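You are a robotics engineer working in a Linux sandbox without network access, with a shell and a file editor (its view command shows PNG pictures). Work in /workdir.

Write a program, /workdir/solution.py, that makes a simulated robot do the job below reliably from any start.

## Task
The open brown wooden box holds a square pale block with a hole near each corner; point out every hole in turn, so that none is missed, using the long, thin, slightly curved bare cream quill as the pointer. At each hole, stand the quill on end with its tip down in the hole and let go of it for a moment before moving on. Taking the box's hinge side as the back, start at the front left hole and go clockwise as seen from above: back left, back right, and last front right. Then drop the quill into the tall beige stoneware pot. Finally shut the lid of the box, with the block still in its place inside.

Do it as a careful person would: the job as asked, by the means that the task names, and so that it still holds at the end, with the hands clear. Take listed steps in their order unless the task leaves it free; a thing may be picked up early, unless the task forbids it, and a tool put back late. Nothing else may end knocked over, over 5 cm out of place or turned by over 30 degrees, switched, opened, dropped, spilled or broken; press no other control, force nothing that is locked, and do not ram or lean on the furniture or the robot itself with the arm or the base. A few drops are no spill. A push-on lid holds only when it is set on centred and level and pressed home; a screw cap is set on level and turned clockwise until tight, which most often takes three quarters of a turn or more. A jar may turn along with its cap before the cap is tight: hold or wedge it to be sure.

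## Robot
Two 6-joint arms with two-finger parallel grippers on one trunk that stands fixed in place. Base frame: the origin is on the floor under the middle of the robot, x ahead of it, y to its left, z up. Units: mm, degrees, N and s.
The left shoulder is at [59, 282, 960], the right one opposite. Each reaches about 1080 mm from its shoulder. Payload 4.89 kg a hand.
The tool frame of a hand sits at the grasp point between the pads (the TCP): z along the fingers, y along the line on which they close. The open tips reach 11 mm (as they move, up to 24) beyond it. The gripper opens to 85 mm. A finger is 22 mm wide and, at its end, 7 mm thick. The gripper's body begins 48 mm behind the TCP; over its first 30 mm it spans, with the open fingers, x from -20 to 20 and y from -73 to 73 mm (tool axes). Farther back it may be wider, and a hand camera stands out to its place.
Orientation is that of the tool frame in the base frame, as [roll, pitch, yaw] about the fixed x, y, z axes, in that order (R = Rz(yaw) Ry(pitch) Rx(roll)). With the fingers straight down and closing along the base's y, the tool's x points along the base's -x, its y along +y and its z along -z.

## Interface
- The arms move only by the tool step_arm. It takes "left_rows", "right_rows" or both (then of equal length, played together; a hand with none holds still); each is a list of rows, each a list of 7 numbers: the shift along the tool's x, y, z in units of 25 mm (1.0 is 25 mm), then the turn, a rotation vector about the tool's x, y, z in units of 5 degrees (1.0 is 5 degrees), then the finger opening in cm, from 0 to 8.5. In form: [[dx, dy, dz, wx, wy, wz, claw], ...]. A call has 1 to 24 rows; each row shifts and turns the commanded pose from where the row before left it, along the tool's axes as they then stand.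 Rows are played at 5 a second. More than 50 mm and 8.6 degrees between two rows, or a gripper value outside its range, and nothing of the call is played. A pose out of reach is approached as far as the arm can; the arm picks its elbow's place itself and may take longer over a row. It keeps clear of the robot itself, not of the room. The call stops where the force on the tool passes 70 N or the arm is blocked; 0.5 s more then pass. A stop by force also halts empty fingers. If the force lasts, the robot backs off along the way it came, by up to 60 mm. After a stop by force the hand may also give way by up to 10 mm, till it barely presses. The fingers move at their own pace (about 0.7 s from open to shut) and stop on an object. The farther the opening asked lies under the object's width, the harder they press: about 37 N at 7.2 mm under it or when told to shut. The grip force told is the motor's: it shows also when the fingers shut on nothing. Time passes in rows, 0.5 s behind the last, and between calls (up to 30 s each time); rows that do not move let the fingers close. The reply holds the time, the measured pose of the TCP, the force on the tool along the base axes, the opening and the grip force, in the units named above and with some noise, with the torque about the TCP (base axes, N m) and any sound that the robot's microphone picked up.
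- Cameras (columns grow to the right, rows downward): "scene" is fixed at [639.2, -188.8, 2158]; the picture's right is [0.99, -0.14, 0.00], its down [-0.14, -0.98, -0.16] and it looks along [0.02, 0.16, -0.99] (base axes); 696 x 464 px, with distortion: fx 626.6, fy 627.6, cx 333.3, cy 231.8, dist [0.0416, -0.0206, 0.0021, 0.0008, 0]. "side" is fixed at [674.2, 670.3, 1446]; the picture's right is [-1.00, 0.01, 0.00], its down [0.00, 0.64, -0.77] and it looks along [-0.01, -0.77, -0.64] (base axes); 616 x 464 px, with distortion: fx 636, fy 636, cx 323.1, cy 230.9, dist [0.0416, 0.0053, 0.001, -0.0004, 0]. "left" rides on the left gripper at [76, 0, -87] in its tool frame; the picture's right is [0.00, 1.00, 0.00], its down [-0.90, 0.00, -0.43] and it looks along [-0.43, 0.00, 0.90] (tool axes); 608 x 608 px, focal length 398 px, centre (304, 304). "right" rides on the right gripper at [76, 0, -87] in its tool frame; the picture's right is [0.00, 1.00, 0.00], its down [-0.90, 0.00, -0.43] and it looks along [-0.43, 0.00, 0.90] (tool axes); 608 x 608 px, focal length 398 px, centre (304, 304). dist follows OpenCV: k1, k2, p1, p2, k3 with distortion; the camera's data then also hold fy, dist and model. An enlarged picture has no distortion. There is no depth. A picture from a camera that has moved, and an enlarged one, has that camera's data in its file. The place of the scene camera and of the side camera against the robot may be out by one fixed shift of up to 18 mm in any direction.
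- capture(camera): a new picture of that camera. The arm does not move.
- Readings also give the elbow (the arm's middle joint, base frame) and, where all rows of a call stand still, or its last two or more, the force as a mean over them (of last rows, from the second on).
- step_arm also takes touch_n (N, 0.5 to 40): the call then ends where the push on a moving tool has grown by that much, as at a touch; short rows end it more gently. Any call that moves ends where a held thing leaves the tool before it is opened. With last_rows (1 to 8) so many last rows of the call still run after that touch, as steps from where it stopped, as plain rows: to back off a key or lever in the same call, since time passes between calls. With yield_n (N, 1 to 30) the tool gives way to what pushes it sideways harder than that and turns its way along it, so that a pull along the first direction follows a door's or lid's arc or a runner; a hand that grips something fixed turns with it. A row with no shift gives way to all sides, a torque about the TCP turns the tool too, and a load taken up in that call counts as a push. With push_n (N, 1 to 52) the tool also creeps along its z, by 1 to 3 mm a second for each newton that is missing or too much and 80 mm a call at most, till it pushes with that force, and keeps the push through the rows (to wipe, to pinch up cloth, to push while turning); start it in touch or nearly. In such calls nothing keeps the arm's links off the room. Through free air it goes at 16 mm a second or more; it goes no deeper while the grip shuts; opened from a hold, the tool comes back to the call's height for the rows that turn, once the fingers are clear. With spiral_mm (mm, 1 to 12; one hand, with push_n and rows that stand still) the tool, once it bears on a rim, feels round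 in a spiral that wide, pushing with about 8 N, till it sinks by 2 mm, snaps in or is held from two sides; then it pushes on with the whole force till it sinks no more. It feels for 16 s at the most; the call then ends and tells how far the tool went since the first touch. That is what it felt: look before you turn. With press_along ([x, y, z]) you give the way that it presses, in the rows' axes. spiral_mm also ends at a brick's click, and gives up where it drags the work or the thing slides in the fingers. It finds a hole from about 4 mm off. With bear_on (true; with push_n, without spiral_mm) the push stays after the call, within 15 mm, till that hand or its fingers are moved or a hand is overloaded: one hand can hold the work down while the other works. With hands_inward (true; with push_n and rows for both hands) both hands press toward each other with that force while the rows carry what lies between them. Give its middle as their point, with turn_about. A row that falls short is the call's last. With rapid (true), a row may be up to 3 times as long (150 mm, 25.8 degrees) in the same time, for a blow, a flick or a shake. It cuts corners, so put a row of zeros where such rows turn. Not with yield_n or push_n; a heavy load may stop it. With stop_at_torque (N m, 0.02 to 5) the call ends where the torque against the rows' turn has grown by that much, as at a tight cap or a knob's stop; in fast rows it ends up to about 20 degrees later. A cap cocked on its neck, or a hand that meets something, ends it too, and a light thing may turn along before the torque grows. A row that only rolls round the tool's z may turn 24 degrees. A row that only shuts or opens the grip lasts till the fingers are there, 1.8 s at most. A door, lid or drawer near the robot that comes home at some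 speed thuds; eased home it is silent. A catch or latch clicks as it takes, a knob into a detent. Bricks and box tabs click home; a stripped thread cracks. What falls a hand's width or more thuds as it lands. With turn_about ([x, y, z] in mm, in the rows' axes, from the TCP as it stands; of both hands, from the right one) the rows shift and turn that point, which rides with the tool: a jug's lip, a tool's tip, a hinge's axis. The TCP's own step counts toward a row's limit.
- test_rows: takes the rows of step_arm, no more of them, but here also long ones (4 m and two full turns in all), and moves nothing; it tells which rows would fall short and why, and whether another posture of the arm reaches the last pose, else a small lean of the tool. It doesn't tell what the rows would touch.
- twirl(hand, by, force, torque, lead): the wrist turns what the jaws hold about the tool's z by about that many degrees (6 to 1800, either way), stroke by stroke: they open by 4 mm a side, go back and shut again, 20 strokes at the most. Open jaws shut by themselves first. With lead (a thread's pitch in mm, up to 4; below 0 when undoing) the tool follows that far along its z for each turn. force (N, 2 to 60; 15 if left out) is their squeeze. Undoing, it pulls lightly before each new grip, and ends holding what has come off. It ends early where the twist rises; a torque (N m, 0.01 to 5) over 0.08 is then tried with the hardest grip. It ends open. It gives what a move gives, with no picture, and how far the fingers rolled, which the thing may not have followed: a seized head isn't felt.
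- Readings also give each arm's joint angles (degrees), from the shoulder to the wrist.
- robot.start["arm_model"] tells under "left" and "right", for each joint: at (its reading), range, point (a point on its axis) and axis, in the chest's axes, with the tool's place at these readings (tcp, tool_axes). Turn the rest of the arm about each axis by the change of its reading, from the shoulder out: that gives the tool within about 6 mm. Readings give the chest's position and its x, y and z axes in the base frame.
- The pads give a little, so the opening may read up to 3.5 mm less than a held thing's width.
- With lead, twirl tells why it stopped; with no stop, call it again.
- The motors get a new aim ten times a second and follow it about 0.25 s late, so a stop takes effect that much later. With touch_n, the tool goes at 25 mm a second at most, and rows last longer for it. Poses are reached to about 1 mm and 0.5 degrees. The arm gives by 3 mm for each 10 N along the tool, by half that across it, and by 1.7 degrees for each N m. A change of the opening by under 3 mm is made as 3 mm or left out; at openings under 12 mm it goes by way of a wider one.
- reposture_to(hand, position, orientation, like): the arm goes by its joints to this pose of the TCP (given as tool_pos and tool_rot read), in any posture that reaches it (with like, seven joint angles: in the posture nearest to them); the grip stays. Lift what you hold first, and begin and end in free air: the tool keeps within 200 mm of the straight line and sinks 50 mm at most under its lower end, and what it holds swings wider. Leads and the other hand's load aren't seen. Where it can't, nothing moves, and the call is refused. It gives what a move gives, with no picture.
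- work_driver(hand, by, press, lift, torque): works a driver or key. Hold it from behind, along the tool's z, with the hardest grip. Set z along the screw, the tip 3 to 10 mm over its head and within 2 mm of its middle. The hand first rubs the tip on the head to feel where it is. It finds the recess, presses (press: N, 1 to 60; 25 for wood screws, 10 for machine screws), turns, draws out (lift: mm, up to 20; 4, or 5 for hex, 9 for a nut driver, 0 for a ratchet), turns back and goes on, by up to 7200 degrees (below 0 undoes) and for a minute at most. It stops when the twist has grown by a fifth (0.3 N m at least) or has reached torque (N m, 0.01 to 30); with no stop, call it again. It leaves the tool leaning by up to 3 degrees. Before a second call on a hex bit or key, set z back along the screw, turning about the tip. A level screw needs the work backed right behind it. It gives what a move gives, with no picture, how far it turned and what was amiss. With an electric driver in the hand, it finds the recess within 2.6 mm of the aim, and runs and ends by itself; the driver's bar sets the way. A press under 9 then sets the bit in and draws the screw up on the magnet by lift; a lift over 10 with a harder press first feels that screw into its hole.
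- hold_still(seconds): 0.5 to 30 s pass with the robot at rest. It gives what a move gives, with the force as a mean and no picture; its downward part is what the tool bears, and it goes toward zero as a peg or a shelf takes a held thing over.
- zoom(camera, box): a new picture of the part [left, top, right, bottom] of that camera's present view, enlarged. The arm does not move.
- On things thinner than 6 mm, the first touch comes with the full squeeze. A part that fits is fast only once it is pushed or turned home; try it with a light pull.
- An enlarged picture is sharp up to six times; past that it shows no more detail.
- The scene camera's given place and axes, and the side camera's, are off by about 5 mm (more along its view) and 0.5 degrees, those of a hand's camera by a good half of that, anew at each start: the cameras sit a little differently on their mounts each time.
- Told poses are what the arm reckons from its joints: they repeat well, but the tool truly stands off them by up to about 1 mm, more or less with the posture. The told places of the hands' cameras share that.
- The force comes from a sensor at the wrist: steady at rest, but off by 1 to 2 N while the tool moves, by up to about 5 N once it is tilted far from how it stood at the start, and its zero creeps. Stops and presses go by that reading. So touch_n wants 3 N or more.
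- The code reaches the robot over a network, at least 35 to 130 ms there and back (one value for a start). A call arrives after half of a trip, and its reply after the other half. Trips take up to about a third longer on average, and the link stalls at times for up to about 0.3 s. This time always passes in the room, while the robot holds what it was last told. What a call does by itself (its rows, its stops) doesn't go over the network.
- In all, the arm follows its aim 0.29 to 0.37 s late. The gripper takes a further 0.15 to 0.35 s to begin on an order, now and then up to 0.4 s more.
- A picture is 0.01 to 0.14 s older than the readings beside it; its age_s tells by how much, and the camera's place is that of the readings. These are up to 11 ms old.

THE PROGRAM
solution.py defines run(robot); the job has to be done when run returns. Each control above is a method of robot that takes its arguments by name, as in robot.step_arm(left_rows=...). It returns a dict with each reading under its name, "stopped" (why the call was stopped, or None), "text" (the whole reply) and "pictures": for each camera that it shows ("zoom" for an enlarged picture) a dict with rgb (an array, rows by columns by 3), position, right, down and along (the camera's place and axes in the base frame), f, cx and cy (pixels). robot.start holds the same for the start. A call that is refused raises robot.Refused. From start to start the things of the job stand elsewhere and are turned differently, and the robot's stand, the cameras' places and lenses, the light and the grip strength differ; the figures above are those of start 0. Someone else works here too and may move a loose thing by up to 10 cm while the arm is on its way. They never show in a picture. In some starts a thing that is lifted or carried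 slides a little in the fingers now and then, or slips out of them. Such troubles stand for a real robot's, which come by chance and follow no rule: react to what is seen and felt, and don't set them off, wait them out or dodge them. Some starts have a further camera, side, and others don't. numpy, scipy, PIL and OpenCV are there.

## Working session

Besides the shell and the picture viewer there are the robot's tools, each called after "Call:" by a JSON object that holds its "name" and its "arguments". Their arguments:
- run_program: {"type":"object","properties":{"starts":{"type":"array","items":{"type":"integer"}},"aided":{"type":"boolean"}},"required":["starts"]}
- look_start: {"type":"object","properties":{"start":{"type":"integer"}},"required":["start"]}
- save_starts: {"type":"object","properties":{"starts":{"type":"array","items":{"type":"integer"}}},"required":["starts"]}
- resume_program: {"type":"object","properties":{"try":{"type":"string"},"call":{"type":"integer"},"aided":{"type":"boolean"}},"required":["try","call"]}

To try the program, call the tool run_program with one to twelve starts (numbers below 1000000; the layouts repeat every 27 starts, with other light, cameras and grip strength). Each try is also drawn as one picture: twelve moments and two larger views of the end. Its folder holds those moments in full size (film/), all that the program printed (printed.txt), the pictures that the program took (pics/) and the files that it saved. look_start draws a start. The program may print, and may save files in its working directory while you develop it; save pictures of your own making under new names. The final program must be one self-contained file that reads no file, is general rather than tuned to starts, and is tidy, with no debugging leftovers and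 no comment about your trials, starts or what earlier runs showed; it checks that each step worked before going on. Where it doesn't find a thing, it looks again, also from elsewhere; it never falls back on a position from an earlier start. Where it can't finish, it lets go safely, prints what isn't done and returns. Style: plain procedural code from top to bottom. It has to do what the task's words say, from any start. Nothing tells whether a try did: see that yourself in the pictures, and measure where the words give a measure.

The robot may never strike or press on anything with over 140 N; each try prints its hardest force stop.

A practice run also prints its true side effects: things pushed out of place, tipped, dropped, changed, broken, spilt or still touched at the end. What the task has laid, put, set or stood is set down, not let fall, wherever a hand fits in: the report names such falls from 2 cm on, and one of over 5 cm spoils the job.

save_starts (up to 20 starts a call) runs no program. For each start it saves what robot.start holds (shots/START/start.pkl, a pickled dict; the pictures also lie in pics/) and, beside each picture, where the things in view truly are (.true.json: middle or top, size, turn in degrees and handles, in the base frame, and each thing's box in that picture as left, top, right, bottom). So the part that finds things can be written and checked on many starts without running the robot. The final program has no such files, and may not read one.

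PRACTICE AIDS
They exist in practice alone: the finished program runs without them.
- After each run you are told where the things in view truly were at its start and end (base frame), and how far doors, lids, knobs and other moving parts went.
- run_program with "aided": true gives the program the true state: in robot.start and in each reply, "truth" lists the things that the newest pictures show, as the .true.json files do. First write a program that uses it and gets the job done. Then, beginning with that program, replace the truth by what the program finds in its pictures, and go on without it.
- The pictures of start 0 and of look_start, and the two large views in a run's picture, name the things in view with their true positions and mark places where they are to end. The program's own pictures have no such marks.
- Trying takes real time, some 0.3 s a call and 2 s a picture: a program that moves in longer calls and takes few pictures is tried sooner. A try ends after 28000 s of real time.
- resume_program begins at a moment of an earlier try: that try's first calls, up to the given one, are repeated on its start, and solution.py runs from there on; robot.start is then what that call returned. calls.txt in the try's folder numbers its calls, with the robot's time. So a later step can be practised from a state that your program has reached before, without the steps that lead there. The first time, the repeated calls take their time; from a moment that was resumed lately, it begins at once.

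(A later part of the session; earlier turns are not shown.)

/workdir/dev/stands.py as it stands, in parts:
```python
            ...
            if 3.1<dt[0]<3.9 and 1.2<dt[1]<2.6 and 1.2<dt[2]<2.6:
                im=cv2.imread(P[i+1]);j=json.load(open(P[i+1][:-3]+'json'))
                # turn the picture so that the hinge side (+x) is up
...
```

View /tmp/m.png

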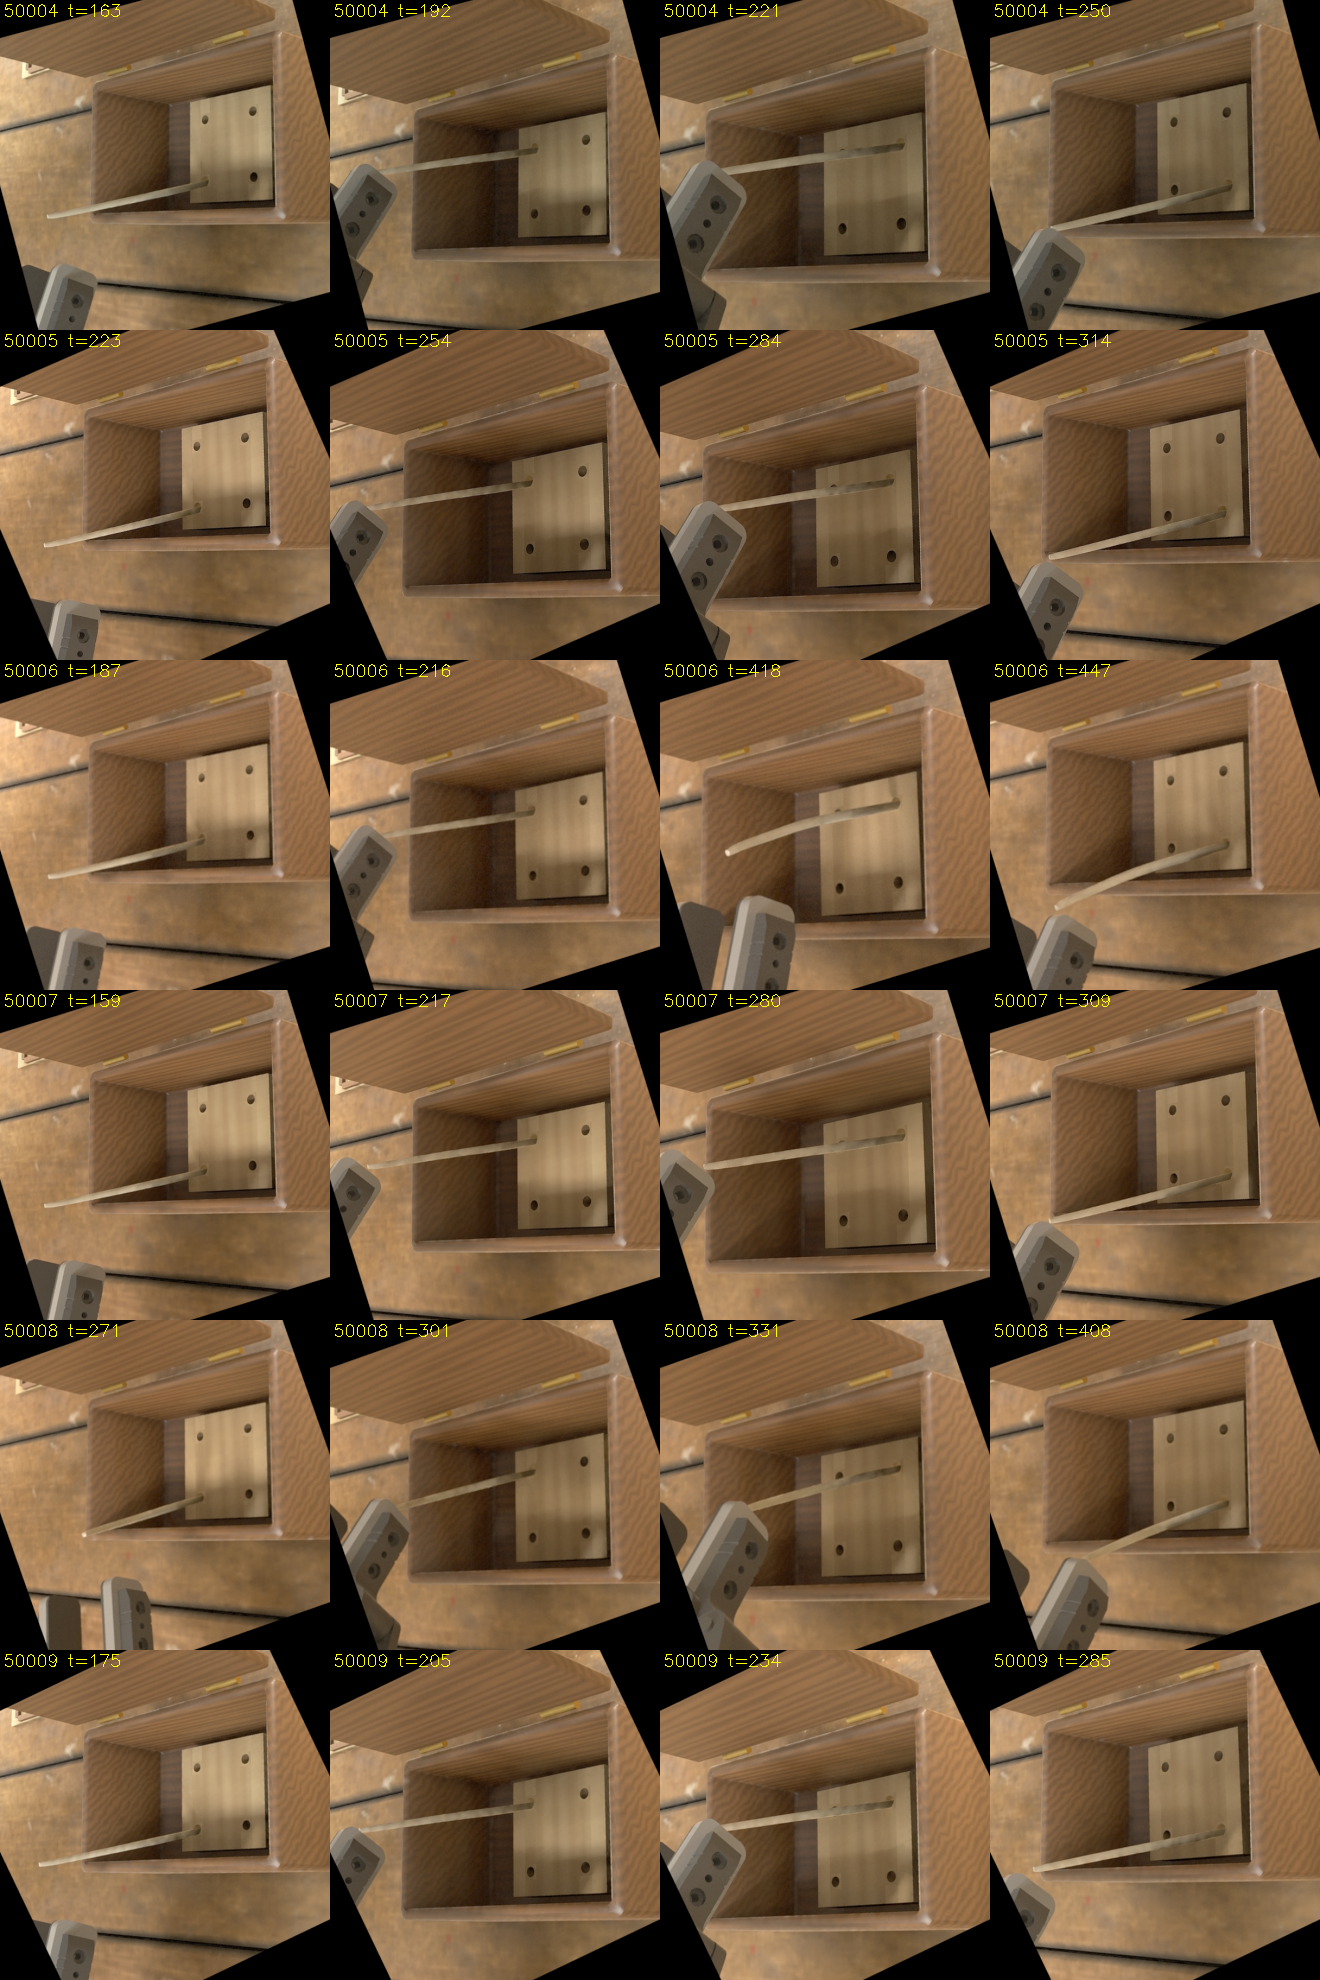

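```bash
cd /workdir; sed 's/im=cv2.imread(P\[i+1\]);j=json.load(open(P\[i+1\]/im=cv2.imread(P[i]);j=json.load(open(P[i]/; s/a=np.degrees.*/a=180/; s/330/200/g; s#/tmp/m.png#/tmp/m2.png#' dev/stands.py > /tmp/own.py; python3 /tmp/own.py runs/030_start500*; python3 - <<'E'
import cv2,numpy as np
m=cv2.imread('/tmp/m2.png');h=m.shape[0]//2;cv2.imwrite('/tmp/m2.png',np.hstack([m[:h],m[h:]]))
E
python3 dev/stands.py runs/030_start5001[0-5]
```

```text
[4, 4, 4, 4, 4, 4, 4, 4, 4, 4, 4, 4]
[4, 4, 4, 4, 4, 4]
```

View /tmp/m.png

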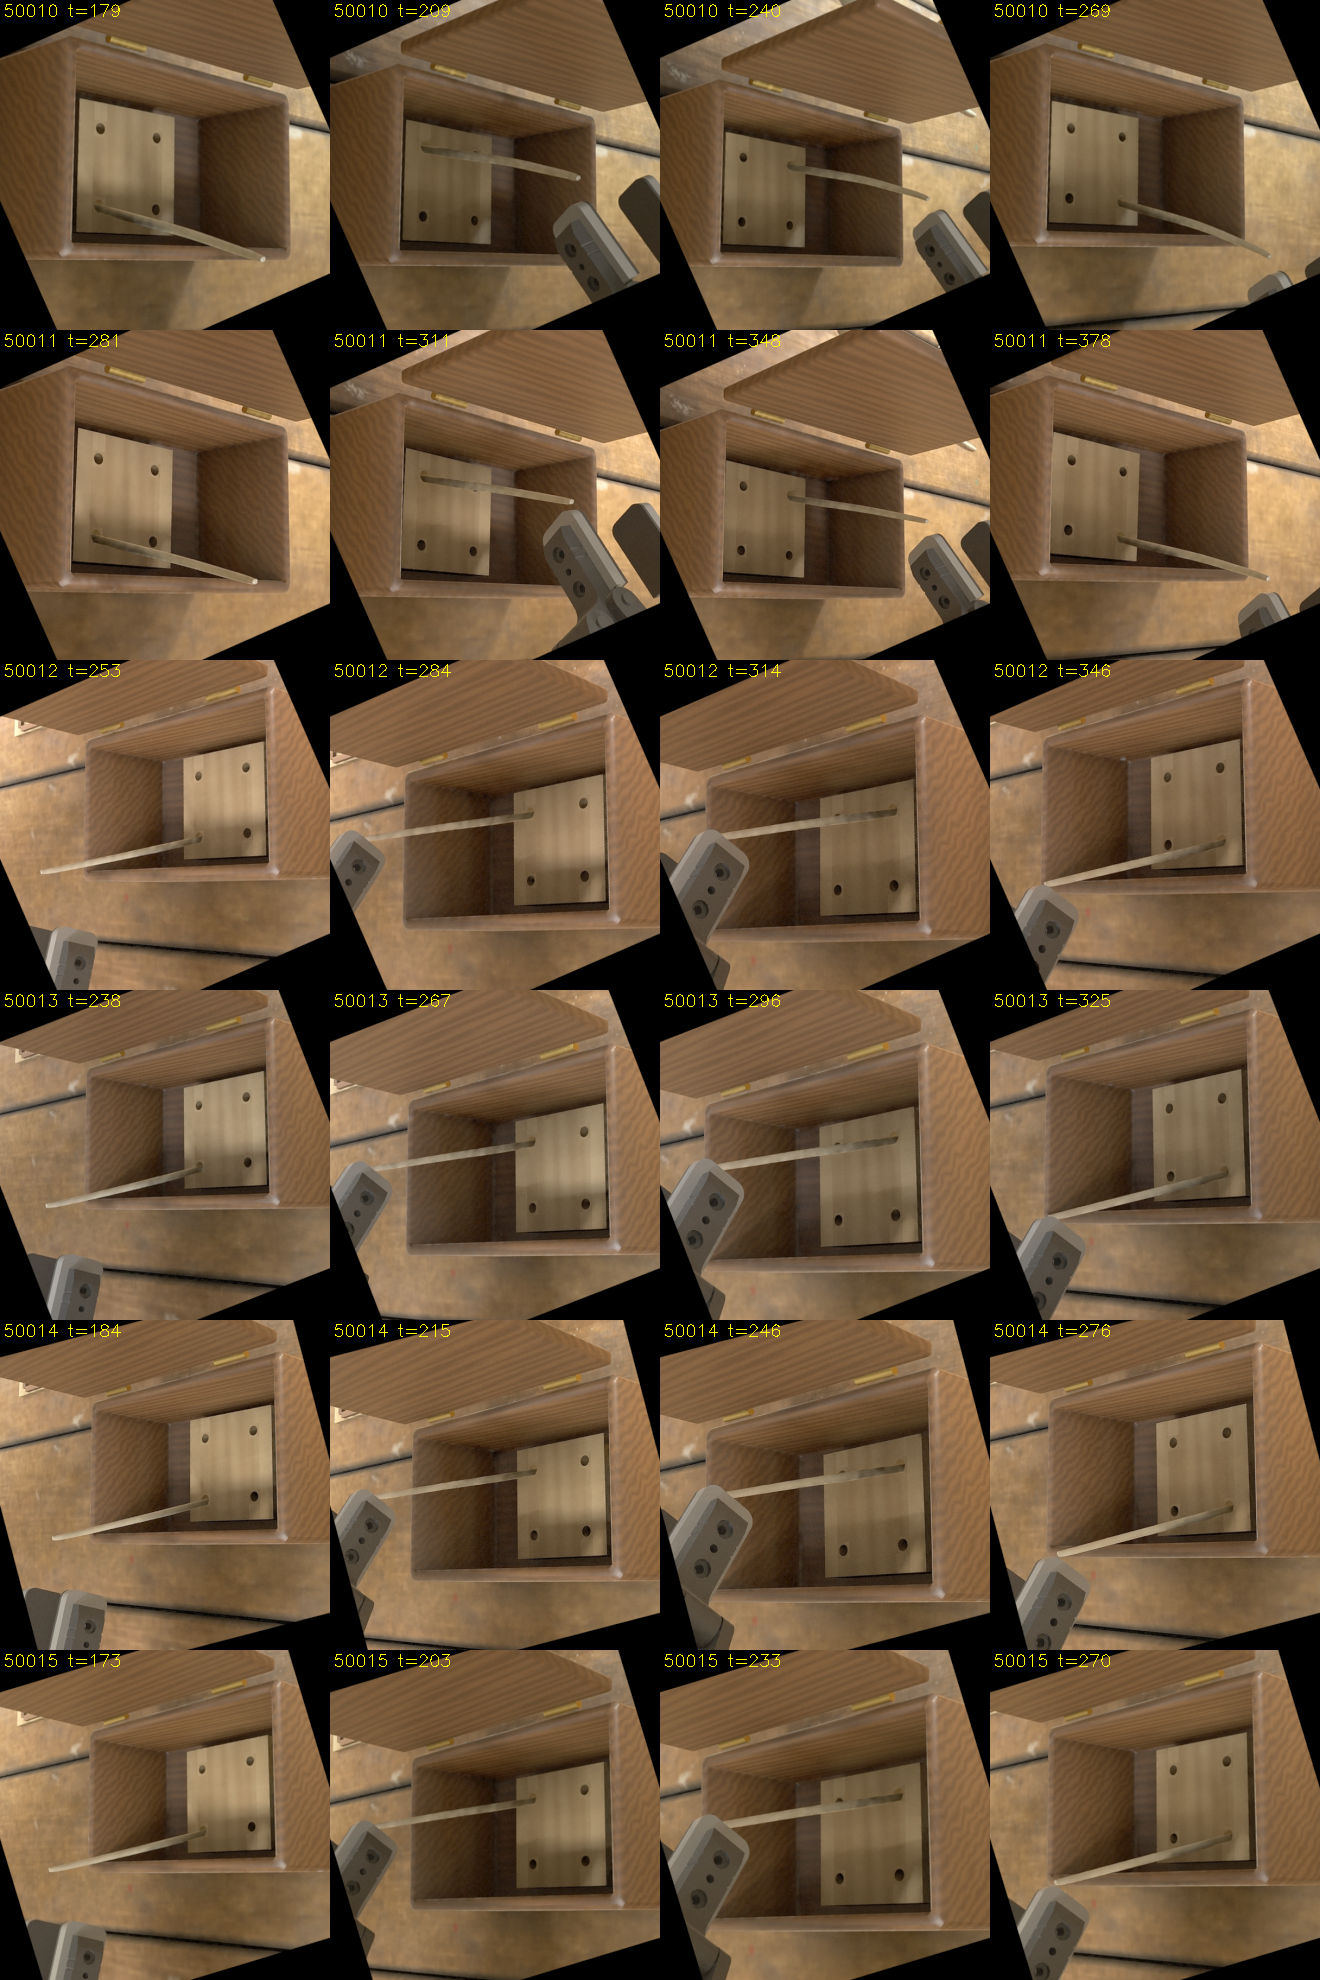

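View /tmp/m2.png

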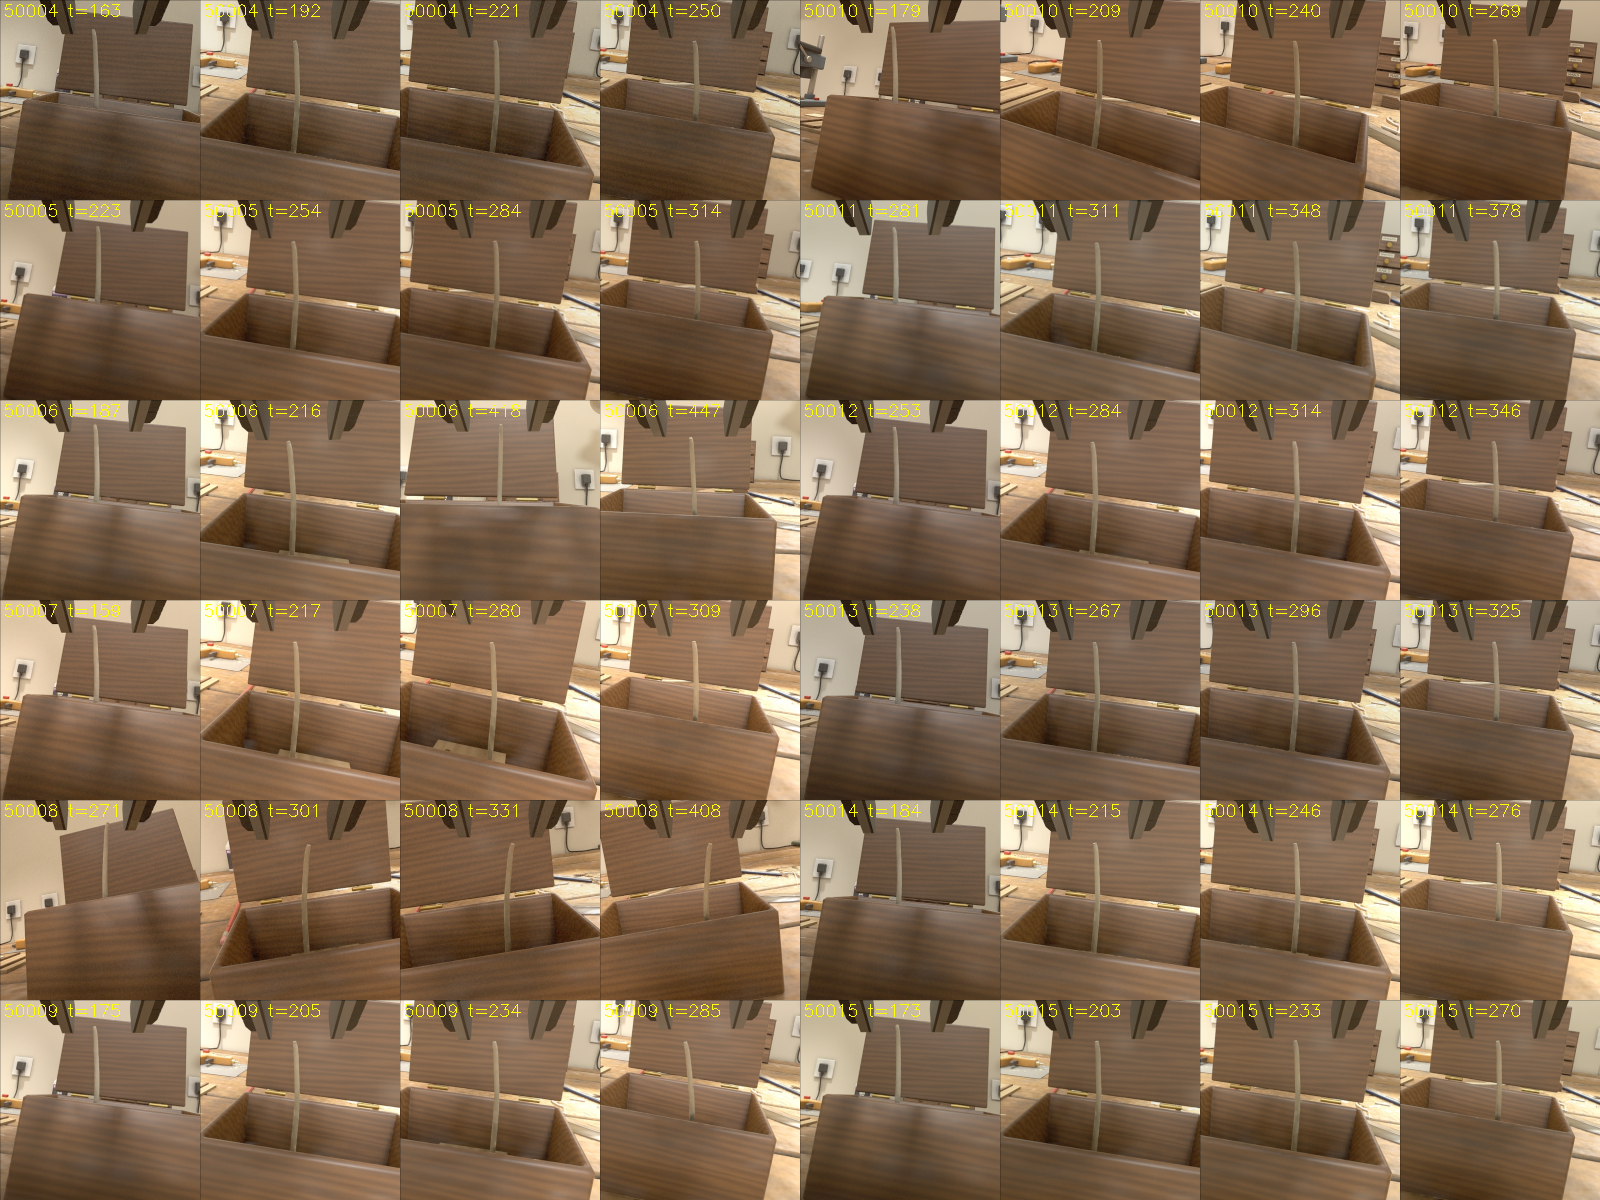

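```bash
cd /workdir && ls runs | tail -20 && wc -l solution.py && md5sum solution.py && ls runs/030_start50008
```

```text
029_start1114
029_start1115
029_start1116
029_start1117
029_start2018
029_start2020
029_start2022
029_start2024
030_start50004
030_start50005
030_start50006
030_start50007
030_start50008
030_start50009
030_start50010
030_start50011
030_start50012
030_start50013
030_start50014
030_start50015
1726 solution.py
48c4a4448a44769c7e97c880eb3ea824  solution.py
calls.txt
film
film.png
pics
printed.txt
solution.py
```

View /workdir/runs/030_start50008/film.png

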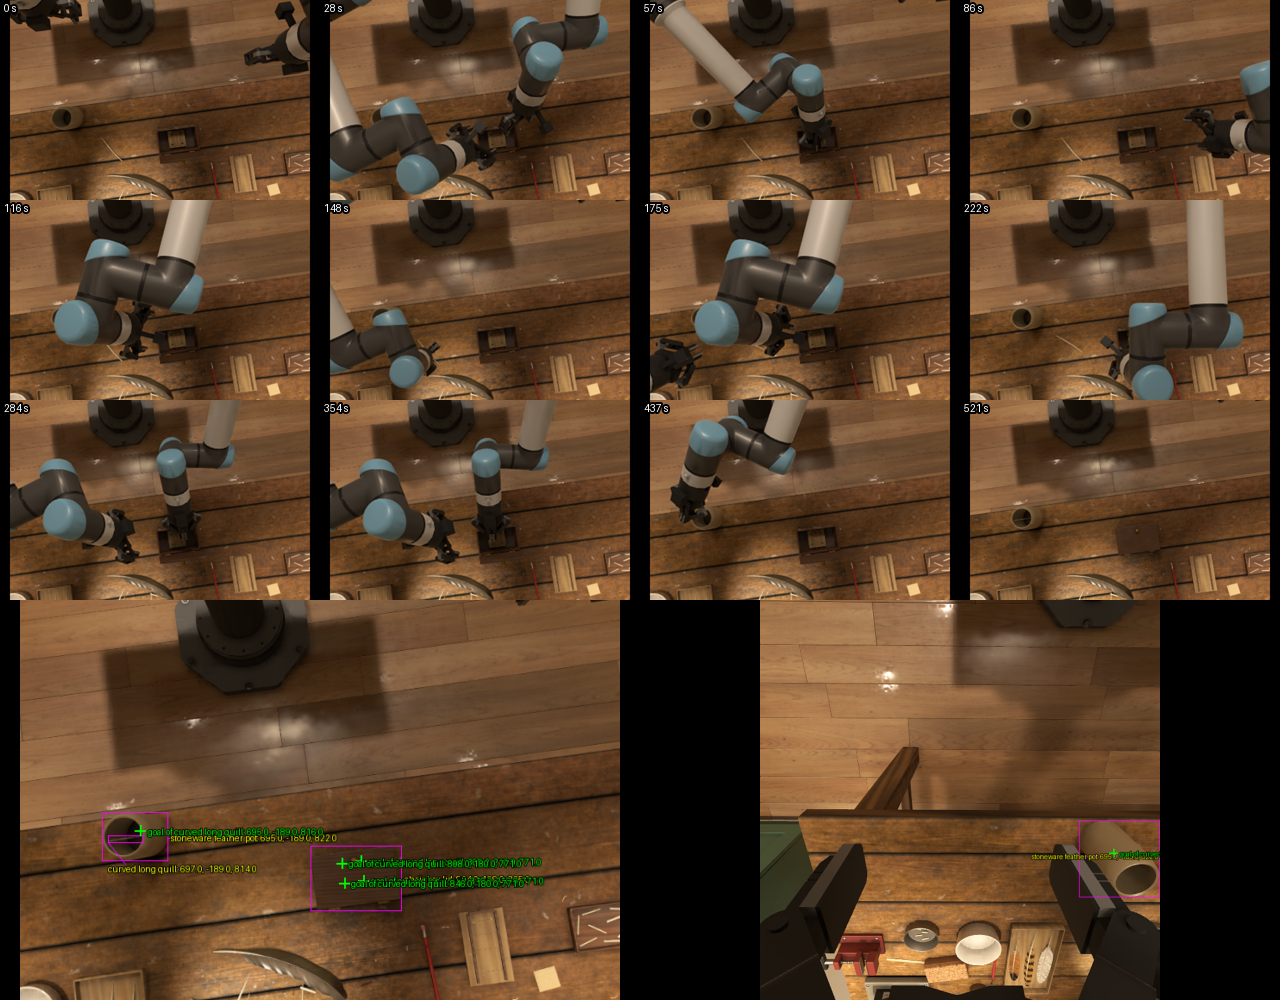

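Call:
{"name": "run_program", "arguments": {"starts": [50016,50017,50018,50019,50020,50021,50022,50023,50024,50025,50026,50027]}}

```text
start 50016: the program ran to its end; ended at 391 s after 193 calls; force stops 0; side effects: none; picture: runs/031_start50016/film.png
truly, at the start (base frame, mm): curved long quill middle [743.0, 23.0, 762.0], turned -166.0 degrees; first jig hole top [861.0, 269.0, 771.0], turned -90.0 degrees; third jig hole top [899.0, 269.0, 771.0], turned -90.0 degrees; fourth jig hole top [899.0, 231.0, 771.0], turned -90.0 degrees; second jig hole top [861.0, 231.0, 771.0], turned -90.0 degrees; stoneware feather pot middle [784.0, -150.0, 822.0], turned -41.0 degrees; chair box lid middle [932.0, 250.0, 882.0], turned to 92.1 degrees (shut 0.0, open 105.0)
truly, at the end (base frame, mm): curved long quill middle [782.0, -135.0, 823.0], turned 92.0 degrees; first jig hole top [854.0, 269.0, 771.0], turned -90.0 degrees; third jig hole top [892.0, 270.0, 771.0], turned -90.0 degrees; fourth jig hole top [892.0, 232.0, 771.0], turned -90.0 degrees; second jig hole top [854.0, 231.0, 771.0], turned -90.0 degrees; stoneware feather pot middle [784.0, -150.0, 822.0], turned -41.0 degrees; chair box lid middle [871.0, 249.0, 835.0], turned to -0.0 degrees (shut 0.0, open 105.0)
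truly, parts that move: chair box lid turns from 0 (shut) to 105 (open) degrees: 92.1 at the start, -0 to 93.1 on the way, -0 at the end
Done.

start 50017: the program ran to its end; ended at 381 s after 182 calls; force stops 0; side effects: none; picture: runs/031_start50017/film.png
truly, at the start (base frame, mm): curved long quill middle [778.0, 14.0, 762.0], turned -34.0 degrees; first jig hole top [861.0, 219.0, 771.0], turned -90.0 degrees; third jig hole top [899.0, 219.0, 771.0], turned -90.0 degrees; fourth jig hole top [899.0, 181.0, 771.0], turned -90.0 degrees; second jig hole top [861.0, 181.0, 771.0], turned -90.0 degrees; stoneware feather pot middle [796.0, -381.0, 822.0], turned 108.0 degrees; chair box lid middle [932.0, 200.0, 882.0], turned to 92.1 degrees (shut 0.0, open 105.0)
truly, at the end (base frame, mm): curved long quill middle [789.0, -368.0, 824.0], turned 123.0 degrees; first jig hole top [855.0, 219.0, 771.0], turned -89.0 degrees; third jig hole top [892.0, 219.0, 771.0], turned -89.0 degrees; fourth jig hole top [893.0, 181.0, 771.0], turned -89.0 degrees; second jig hole top [855.0, 181.0, 771.0], turned -89.0 degrees; stoneware feather pot middle [796.0, -381.0, 822.0], turned 108.0 degrees; chair box lid middle [873.0, 199.0, 835.0], turned to -0.0 degrees (shut 0.0, open 105.0)
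truly, parts that move: chair box lid turns from 0 (shut) to 105 (open) degrees: 92.1 at the start, 0 to 93 on the way, -0 at the end
Trouble: a pose is out of reach
Done.

start 50018: the program ran to its end; ended at 443 s after 213 calls; force stops 0; side effects: none; picture: runs/031_start50018/film.png
truly, at the start (base frame, mm): curved long quill middle [794.0, -111.0, 762.0], turned -130.0 degrees; first jig hole top [761.0, 169.0, 771.0], turned -90.0 degrees; third jig hole top [799.0, 169.0, 771.0], turned -90.0 degrees; fourth jig hole top [799.0, 131.0, 771.0], turned -90.0 degrees; second jig hole top [761.0, 131.0, 771.0], turned -90.0 degrees; stoneware feather pot middle [806.0, -448.0, 822.0], turned -144.0 degrees; chair box lid middle [832.0, 150.0, 882.0], turned to 92.1 degrees (shut 0.0, open 105.0); wooden chair box middle [780.0, 150.0, 795.0], turned -90.0 degrees; four-hole leg jig middle [780.0, 150.0, 774.0], turned -90.0 degrees
truly, at the end (base frame, mm): curved long quill middle [794.0, -458.0, 822.0], turned -147.0 degrees; first jig hole top [756.0, 170.0, 771.0], turned -91.0 degrees; third jig hole top [794.0, 170.0, 771.0], turned -91.0 degrees; fourth jig hole top [794.0, 132.0, 771.0], turned -91.0 degrees; second jig hole top [756.0, 132.0, 771.0], turned -91.0 degrees; stoneware feather pot middle [806.0, -448.0, 822.0], turned -144.0 degrees; chair box lid middle [772.0, 149.0, 835.0], turned to -0.0 degrees (shut 0.0, open 105.0)
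truly, parts that move: chair box lid turns from 0 (shut) to 105 (open) degrees: 92.1 at the start, -0 to 93.1 on the way, -0 at the end; vice jaw slides from 0 (shut) to 12 (open) mm: 0 at the start, 0 to 0 on the way, 0 at the end
Trouble: the quill is no longer where it was seen
Done.

start 50019: the program ran to its end; ended at 417 s after 201 calls; force stops 0; side effects: none; picture: runs/031_start50019/film.png
truly, at the start (base frame, mm): curved long quill middle [712.0, 139.0, 762.0], turned 29.0 degrees; first jig hole top [811.0, 169.0, 771.0], turned -90.0 degrees; third jig hole top [849.0, 169.0, 771.0], turned -90.0 degrees; fourth jig hole top [849.0, 131.0, 771.0], turned -90.0 degrees; second jig hole top [811.0, 131.0, 771.0], turned -90.0 degrees; stoneware feather pot middle [785.0, -69.0, 822.0], turned -116.0 degrees; chair box lid middle [882.0, 150.0, 882.0], turned to 92.1 degrees (shut 0.0, open 105.0)
truly, at the end (base frame, mm): curved long quill middle [774.0, -81.0, 823.0], turned -132.0 degrees; first jig hole top [805.0, 171.0, 771.0], turned -88.0 degrees; third jig hole top [843.0, 173.0, 771.0], turned -88.0 degrees; fourth jig hole top [844.0, 135.0, 771.0], turned -88.0 degrees; second jig hole top [806.0, 134.0, 771.0], turned -88.0 degrees; stoneware feather pot middle [785.0, -69.0, 822.0], turned -116.0 degrees; chair box lid middle [823.0, 151.0, 835.0], turned to -0.0 degrees (shut 0.0, open 105.0)
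truly, parts that move: chair box lid turns from 0 (shut) to 105 (open) degrees: 92.1 at the start, -0 to 93.1 on the way, -0 at the end
Done.

start 50020: the program ran to its end; ended at 326 s after 148 calls; force stops 0; side effects: none; picture: runs/031_start50020/film.png
truly, at the start (base frame, mm): curved long quill middle [721.0, 16.0, 762.0], turned 84.0 degrees; first jig hole top [761.0, 219.0, 771.0], turned -90.0 degrees; third jig hole top [799.0, 219.0, 771.0], turned -90.0 degrees; fourth jig hole top [799.0, 181.0, 771.0], turned -90.0 degrees; second jig hole top [761.0, 181.0, 771.0], turned -90.0 degrees; stoneware feather pot middle [720.0, -250.0, 822.0], turned 4.0 degrees; chair box lid middle [832.0, 200.0, 882.0], turned to 92.1 degrees (shut 0.0, open 105.0)
truly, at the end (base frame, mm): curved long quill middle [787.0, 198.0, 785.0], turned 91.0 degrees; first jig hole top [761.0, 219.0, 771.0], turned -90.0 degrees; third jig hole top [799.0, 219.0, 771.0], turned -90.0 degrees; fourth jig hole top [799.0, 181.0, 771.0], turned -90.0 degrees; second jig hole top [761.0, 181.0, 771.0], turned -90.0 degrees; stoneware feather pot middle [720.0, -250.0, 822.0], turned 4.0 degrees; chair box lid middle [832.0, 200.0, 882.0], turned to 92.2 degrees (shut 0.0, open 105.0)
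truly, parts that move: chair box lid turns from 0 (shut) to 105 (open) degrees: 92.1 at the start, 92.1 to 92.2 on the way, 92.2 at the end
Trouble: the quill has left the fingers
Trouble: the quill has left the fingers
Trouble: no hand can get at the fallen quill
Trouble: no hand can get at the fallen quill
Trouble: no hand can get at the fallen quill
Not done (no hand can get at the fallen quill): pointing out the front left hole, pointing out the back left hole, pointing out the back right hole, pointing out the front right hole, dropping the quill into the pot, shutting the lid.

start 50021: the program ran to its end; ended at 241 s after 104 calls; force stops 0; side effects: none; picture: runs/031_start50021/film.png
truly, at the start (base frame, mm): curved long quill middle [638.0, -176.0, 762.0], turned 78.0 degrees; first jig hole top [761.0, 219.0, 771.0], turned -90.0 degrees; third jig hole top [799.0, 219.0, 771.0], turned -90.0 degrees; fourth jig hole top [799.0, 181.0, 771.0], turned -90.0 degrees; second jig hole top [761.0, 181.0, 771.0], turned -90.0 degrees; stoneware feather pot middle [751.0, 44.0, 822.0], turned 51.0 degrees; chair box lid middle [832.0, 200.0, 882.0], turned to 92.1 degrees (shut 0.0, open 105.0); wooden chair box middle [780.0, 200.0, 795.0], turned -90.0 degrees; four-hole leg jig middle [780.0, 200.0, 774.0], turned -90.0 degrees
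truly, at the end (base frame, mm): curved long quill middle [783.0, 206.0, 785.0], turned 98.0 degrees; first jig hole top [761.0, 219.0, 771.0], turned -90.0 degrees; third jig hole top [799.0, 219.0, 771.0], turned -90.0 degrees; fourth jig hole top [799.0, 181.0, 771.0], turned -90.0 degrees; second jig hole top [761.0, 181.0, 771.0], turned -90.0 degrees; stoneware feather pot middle [751.0, 44.0, 822.0], turned 51.0 degrees; chair box lid middle [832.0, 200.0, 882.0], turned to 92.1 degrees (shut 0.0, open 105.0)
truly, parts that move: chair box lid turns from 0 (shut) to 105 (open) degrees: 92.1 at the start, 92.1 to 92.1 on the way, 92.1 at the end
Trouble: the quill has left the fingers
Trouble: no hand can get at the fallen quill
Trouble: no hand can get at the fallen quill
Trouble: no hand can get at the fallen quill
Not done (no hand can get at the fallen quill): pointing out the front left hole, pointing out the back left hole, pointing out the back right hole, pointing out the front right hole, dropping the quill into the pot, shutting the lid.

start 50022: the program ran to its end; ended at 360 s after 168 calls; force stops 0; side effects: none; picture: runs/031_start50022/film.png
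truly, at the start (base frame, mm): curved long quill middle [782.0, 6.0, 762.0], turned -59.0 degrees; first jig hole top [811.0, 169.0, 771.0], turned -90.0 degrees; third jig hole top [849.0, 169.0, 771.0], turned -90.0 degrees; fourth jig hole top [849.0, 131.0, 771.0], turned -90.0 degrees; second jig hole top [811.0, 131.0, 771.0], turned -90.0 degrees; stoneware feather pot middle [705.0, -292.0, 822.0], turned 160.0 degrees; chair box lid middle [882.0, 150.0, 882.0], turned to 92.1 degrees (shut 0.0, open 105.0)
truly, at the end (base frame, mm): curved long quill middle [696.0, -305.0, 822.0], turned -128.0 degrees; first jig hole top [808.0, 170.0, 771.0], turned -90.0 degrees; third jig hole top [846.0, 170.0, 771.0], turned -90.0 degrees; fourth jig hole top [845.0, 132.0, 771.0], turned -90.0 degrees; second jig hole top [807.0, 132.0, 771.0], turned -90.0 degrees; stoneware feather pot middle [705.0, -292.0, 822.0], turned 160.0 degrees; chair box lid middle [823.0, 149.0, 835.0], turned to -0.0 degrees (shut 0.0, open 105.0)
truly, parts that move: chair box lid turns from 0 (shut) to 105 (open) degrees: 92.1 at the start, -0 to 93.1 on the way, -0 at the end
Done.

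start 50023: the program ran to its end; ended at 526 s after 259 calls; force stops 0; side effects: none; picture: runs/031_start50023/film.png
truly, at the start (base frame, mm): curved long quill middle [725.0, 125.0, 762.0], turned -58.0 degrees; first jig hole top [811.0, 219.0, 771.0], turned -90.0 degrees; third jig hole top [849.0, 219.0, 771.0], turned -90.0 degrees; fourth jig hole top [849.0, 181.0, 771.0], turned -90.0 degrees; second jig hole top [811.0, 181.0, 771.0], turned -90.0 degrees; stoneware feather pot middle [854.0, -283.0, 822.0], turned -160.0 degrees; chair box lid middle [882.0, 200.0, 882.0], turned to 92.1 degrees (shut 0.0, open 105.0)
truly, at the end (base frame, mm): curved long quill middle [843.0, -272.0, 823.0], turned 121.0 degrees; first jig hole top [809.0, 218.0, 771.0], turned -90.0 degrees; third jig hole top [847.0, 218.0, 771.0], turned -90.0 degrees; fourth jig hole top [847.0, 180.0, 771.0], turned -90.0 degrees; second jig hole top [809.0, 180.0, 771.0], turned -90.0 degrees; stoneware feather pot middle [854.0, -283.0, 822.0], turned -160.0 degrees; chair box lid middle [823.0, 199.0, 835.0], turned to -0.0 degrees (shut 0.0, open 105.0)
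truly, parts that move: chair box lid turns from 0 (shut) to 105 (open) degrees: 92.1 at the start, -0 to 93 on the way, -0 at the end
Trouble: the quill isn't seen in the pot
Trouble: the quill isn't found
Done.

start 50024: the program ran to its end; ended at 423 s after 200 calls; force stops 0; side effects: none; picture: runs/031_start50024/film.png
truly, at the start (base frame, mm): curved long quill middle [760.0, -193.0, 762.0], turned 79.0 degrees; first jig hole top [811.0, 219.0, 771.0], turned -90.0 degrees; third jig hole top [849.0, 219.0, 771.0], turned -90.0 degrees; fourth jig hole top [849.0, 181.0, 771.0], turned -90.0 degrees; second jig hole top [811.0, 181.0, 771.0], turned -90.0 degrees; stoneware feather pot middle [821.0, -373.0, 822.0], turned 41.0 degrees; chair box lid middle [882.0, 200.0, 882.0], turned to 92.1 degrees (shut 0.0, open 105.0)
truly, at the end (base frame, mm): curved long quill middle [805.0, -378.0, 823.0], turned -160.0 degrees; first jig hole top [808.0, 222.0, 771.0], turned -92.0 degrees; third jig hole top [846.0, 221.0, 771.0], turned -92.0 degrees; fourth jig hole top [845.0, 183.0, 771.0], turned -92.0 degrees; second jig hole top [807.0, 184.0, 771.0], turned -92.0 degrees; stoneware feather pot middle [821.0, -373.0, 822.0], turned 41.0 degrees; chair box lid middle [823.0, 200.0, 835.0], turned to -0.0 degrees (shut 0.0, open 105.0)
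truly, parts that move: chair box lid turns from 0 (shut) to 105 (open) degrees: 92.1 at the start, 0 to 93.1 on the way, -0 at the end
Done.

start 50025: the program ran to its end; ended at 375 s after 176 calls; force stops 0; side effects: none; picture: runs/031_start50025/film.png
truly, at the start (base frame, mm): curved long quill middle [762.0, -15.0, 762.0], turned -150.0 degrees; first jig hole top [811.0, 219.0, 771.0], turned -90.0 degrees; third jig hole top [849.0, 219.0, 771.0], turned -90.0 degrees; fourth jig hole top [849.0, 181.0, 771.0], turned -90.0 degrees; second jig hole top [811.0, 181.0, 771.0], turned -90.0 degrees; stoneware feather pot middle [836.0, -124.0, 822.0], turned 18.0 degrees; chair box lid middle [882.0, 200.0, 882.0], turned to 92.1 degrees (shut 0.0, open 105.0)
truly, at the end (base frame, mm): curved long quill middle [820.0, -121.0, 823.0], turned 169.0 degrees; first jig hole top [807.0, 221.0, 771.0], turned -91.0 degrees; third jig hole top [845.0, 221.0, 771.0], turned -91.0 degrees; fourth jig hole top [844.0, 183.0, 771.0], turned -91.0 degrees; second jig hole top [806.0, 183.0, 771.0], turned -91.0 degrees; stoneware feather pot middle [836.0, -124.0, 822.0], turned 18.0 degrees; chair box lid middle [824.0, 200.0, 835.0], turned to -0.0 degrees (shut 0.0, open 105.0)
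truly, parts that move: chair box lid turns from 0 (shut) to 105 (open) degrees: 92.1 at the start, -0 to 93.1 on the way, -0 at the end
Done.

start 50026: the program ran to its end; ended at 582 s after 262 calls; force stops 0; side effects: none; picture: runs/031_start50026/film.png
truly, at the start (base frame, mm): curved long quill middle [798.0, -100.0, 762.0], turned 160.0 degrees; first jig hole top [811.0, 169.0, 771.0], turned -90.0 degrees; third jig hole top [849.0, 169.0, 771.0], turned -90.0 degrees; fourth jig hole top [849.0, 131.0, 771.0], turned -90.0 degrees; second jig hole top [811.0, 131.0, 771.0], turned -90.0 degrees; stoneware feather pot middle [766.0, -12.0, 822.0], turned -108.0 degrees; chair box lid middle [882.0, 150.0, 882.0], turned to 92.1 degrees (shut 0.0, open 105.0); wooden chair box middle [830.0, 150.0, 795.0], turned -90.0 degrees; four-hole leg jig middle [830.0, 150.0, 774.0], turned -90.0 degrees
truly, at the end (base frame, mm): curved long quill middle [777.0, -2.0, 822.0], turned 39.0 degrees; first jig hole top [801.0, 163.0, 771.0], turned -87.0 degrees; third jig hole top [839.0, 164.0, 771.0], turned -87.0 degrees; fourth jig hole top [841.0, 127.0, 771.0], turned -87.0 degrees; second jig hole top [803.0, 125.0, 771.0], turned -87.0 degrees; stoneware feather pot middle [766.0, -12.0, 822.0], turned -108.0 degrees; chair box lid middle [823.0, 151.0, 835.0], turned to -0.0 degrees (shut 0.0, open 105.0)
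truly, parts that move: chair box lid turns from 0 (shut) to 105 (open) degrees: 92.1 at the start, -0 to 93.3 on the way, -0 at the end
Trouble: the quill has left the fingers
Trouble: the quill has left the fingers
Done.

start 50027: the program ran to its end; ended at 352 s after 167 calls; force stops 0; side effects: none; picture: runs/031_start50027/film.png
truly, at the start (base frame, mm): curved long quill middle [712.0, 99.0, 762.0], turned -55.0 degrees; first jig hole top [811.0, 219.0, 771.0], turned -90.0 degrees; third jig hole top [849.0, 219.0, 771.0], turned -90.0 degrees; fourth jig hole top [849.0, 181.0, 771.0], turned -90.0 degrees; second jig hole top [811.0, 181.0, 771.0], turned -90.0 degrees; stoneware feather pot middle [785.0, -356.0, 822.0], turned 154.0 degrees; chair box lid middle [882.0, 200.0, 882.0], turned to 92.1 degrees (shut 0.0, open 105.0); wooden chair box middle [830.0, 200.0, 795.0], turned -90.0 degrees
truly, at the end (base frame, mm): curved long quill middle [785.0, -341.0, 823.0], turned 83.0 degrees; first jig hole top [807.0, 218.0, 771.0], turned -89.0 degrees; third jig hole top [845.0, 218.0, 771.0], turned -89.0 degrees; fourth jig hole top [846.0, 180.0, 771.0], turned -89.0 degrees; second jig hole top [808.0, 180.0, 771.0], turned -89.0 degrees; stoneware feather pot middle [785.0, -356.0, 822.0], turned 154.0 degrees; chair box lid middle [822.0, 199.0, 835.0], turned to -0.0 degrees (shut 0.0, open 105.0)
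truly, parts that move: chair box lid turns from 0 (shut) to 105 (open) degrees: 92.1 at the start, -0 to 93 on the way, -0 at the end; vice jaw slides from 0 (shut) to 12 (open) mm: 0 at the start, 0 to 0 on the way, 0 at the end
Done.
```

```bash
cd /workdir && ls dev && wc -l dev/p*.py && cat dev/mk.sh && cat dev/final.py && cat runs/031_start50021/calls.txt | cut -c1-200 | tail -60
```

```text
base.py
dbg.py
ed.py
final.py
g.sh
mk.sh
mont.py
off.py
p1_motion.py
p2_cam.py
p3_block.py
p4_quillsee.py
p5_pick.py
p6_holes.py
p7_end.py
r.sh
stands.py
sum.sh
  404 dev/p1_motion.py
  150 dev/p2_cam.py
  272 dev/p3_block.py
  241 dev/p4_quillsee.py
  310 dev/p5_pick.py
  177 dev/p6_holes.py
  207 dev/p7_end.py
 1761 total
#!/bin/bash
cd /workdir; cat dev/p[0-9]_*.py dev/dbg.py "$@" > solution.py; python3 -c "import ast;ast.parse(open('solution.py').read())"
import glob,re,ast,sys
src=''.join(open(f).read() for f in sorted(glob.glob('/workdir/dev/p[0-9]_*.py')))
out=[l for l in src.split('\n') if not re.match(r'\s*(DBG|LOG|say|TROUBLE)\(|\s*RAW\.',l)]
src='\n'.join(out).rstrip('\n')+'\n'
ast.parse(src);assert not re.search(r'\b(DBG|LOG|say|TROUBLE|RAW|truth)\b',src)
open(sys.argv[1] if len(sys.argv)>1 else '/workdir/solution.py','w').write(src)
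print(len(src.split('\n')),'lines; longest',max(map(len,src.split('\n'))))
45 96.4 s capture
46 98.4 s zoom
47 98.6 s zoom
48 98.8 s zoom
49 103.2 s step_arm
50 103.3 s capture
51 105.5 s zoom
52 108.0 s step_arm
53 113.5 s step_arm
54 116.3 s step_arm
55 116.4 s zoom
56 117.9 s step_arm
57 118.0 s zoom
58 119.4 s step_arm
59 121.5 s step_arm
60 122.4 s step_arm
61 124.6 s step_arm
62 126.1 s step_arm
63 129.2 s step_arm
64 133.9 s step_arm
65 135.2 s step_arm
66 136.7 s step_arm
67 138.6 s step_arm
68 141.0 s step_arm
69 144.9 s step_arm
70 144.9 s zoom
71 148.1 s step_arm
72 148.2 s zoom
73 151.7 s step_arm
74 151.7 s zoom
75 157.3 s step_arm
76 158.9 s step_arm
77 159.0 s zoom
78 169.6 s step_arm
79 170.4 s step_arm
80 173.5 s step_arm
81 173.6 s zoom
82 176.7 s step_arm
83 176.8 s zoom
84 182.5 s step_arm
85 185.1 s step_arm
86 185.1 s zoom
87 190.7 s step_arm
88 192.4 s step_arm
89 192.4 s zoom
90 203.1 s step_arm
91 204.0 s step_arm
92 207.1 s step_arm
93 207.1 s zoom
94 210.3 s step_arm
95 210.4 s zoom
96 216.2 s step_arm
97 218.6 s step_arm
98 218.7 s zoom
99 224.3 s step_arm
100 225.9 s step_arm
101 226.0 s zoom
102 234.4 s step_arm
103 239.9 s step_arm
104 240.8 s step_arm
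```

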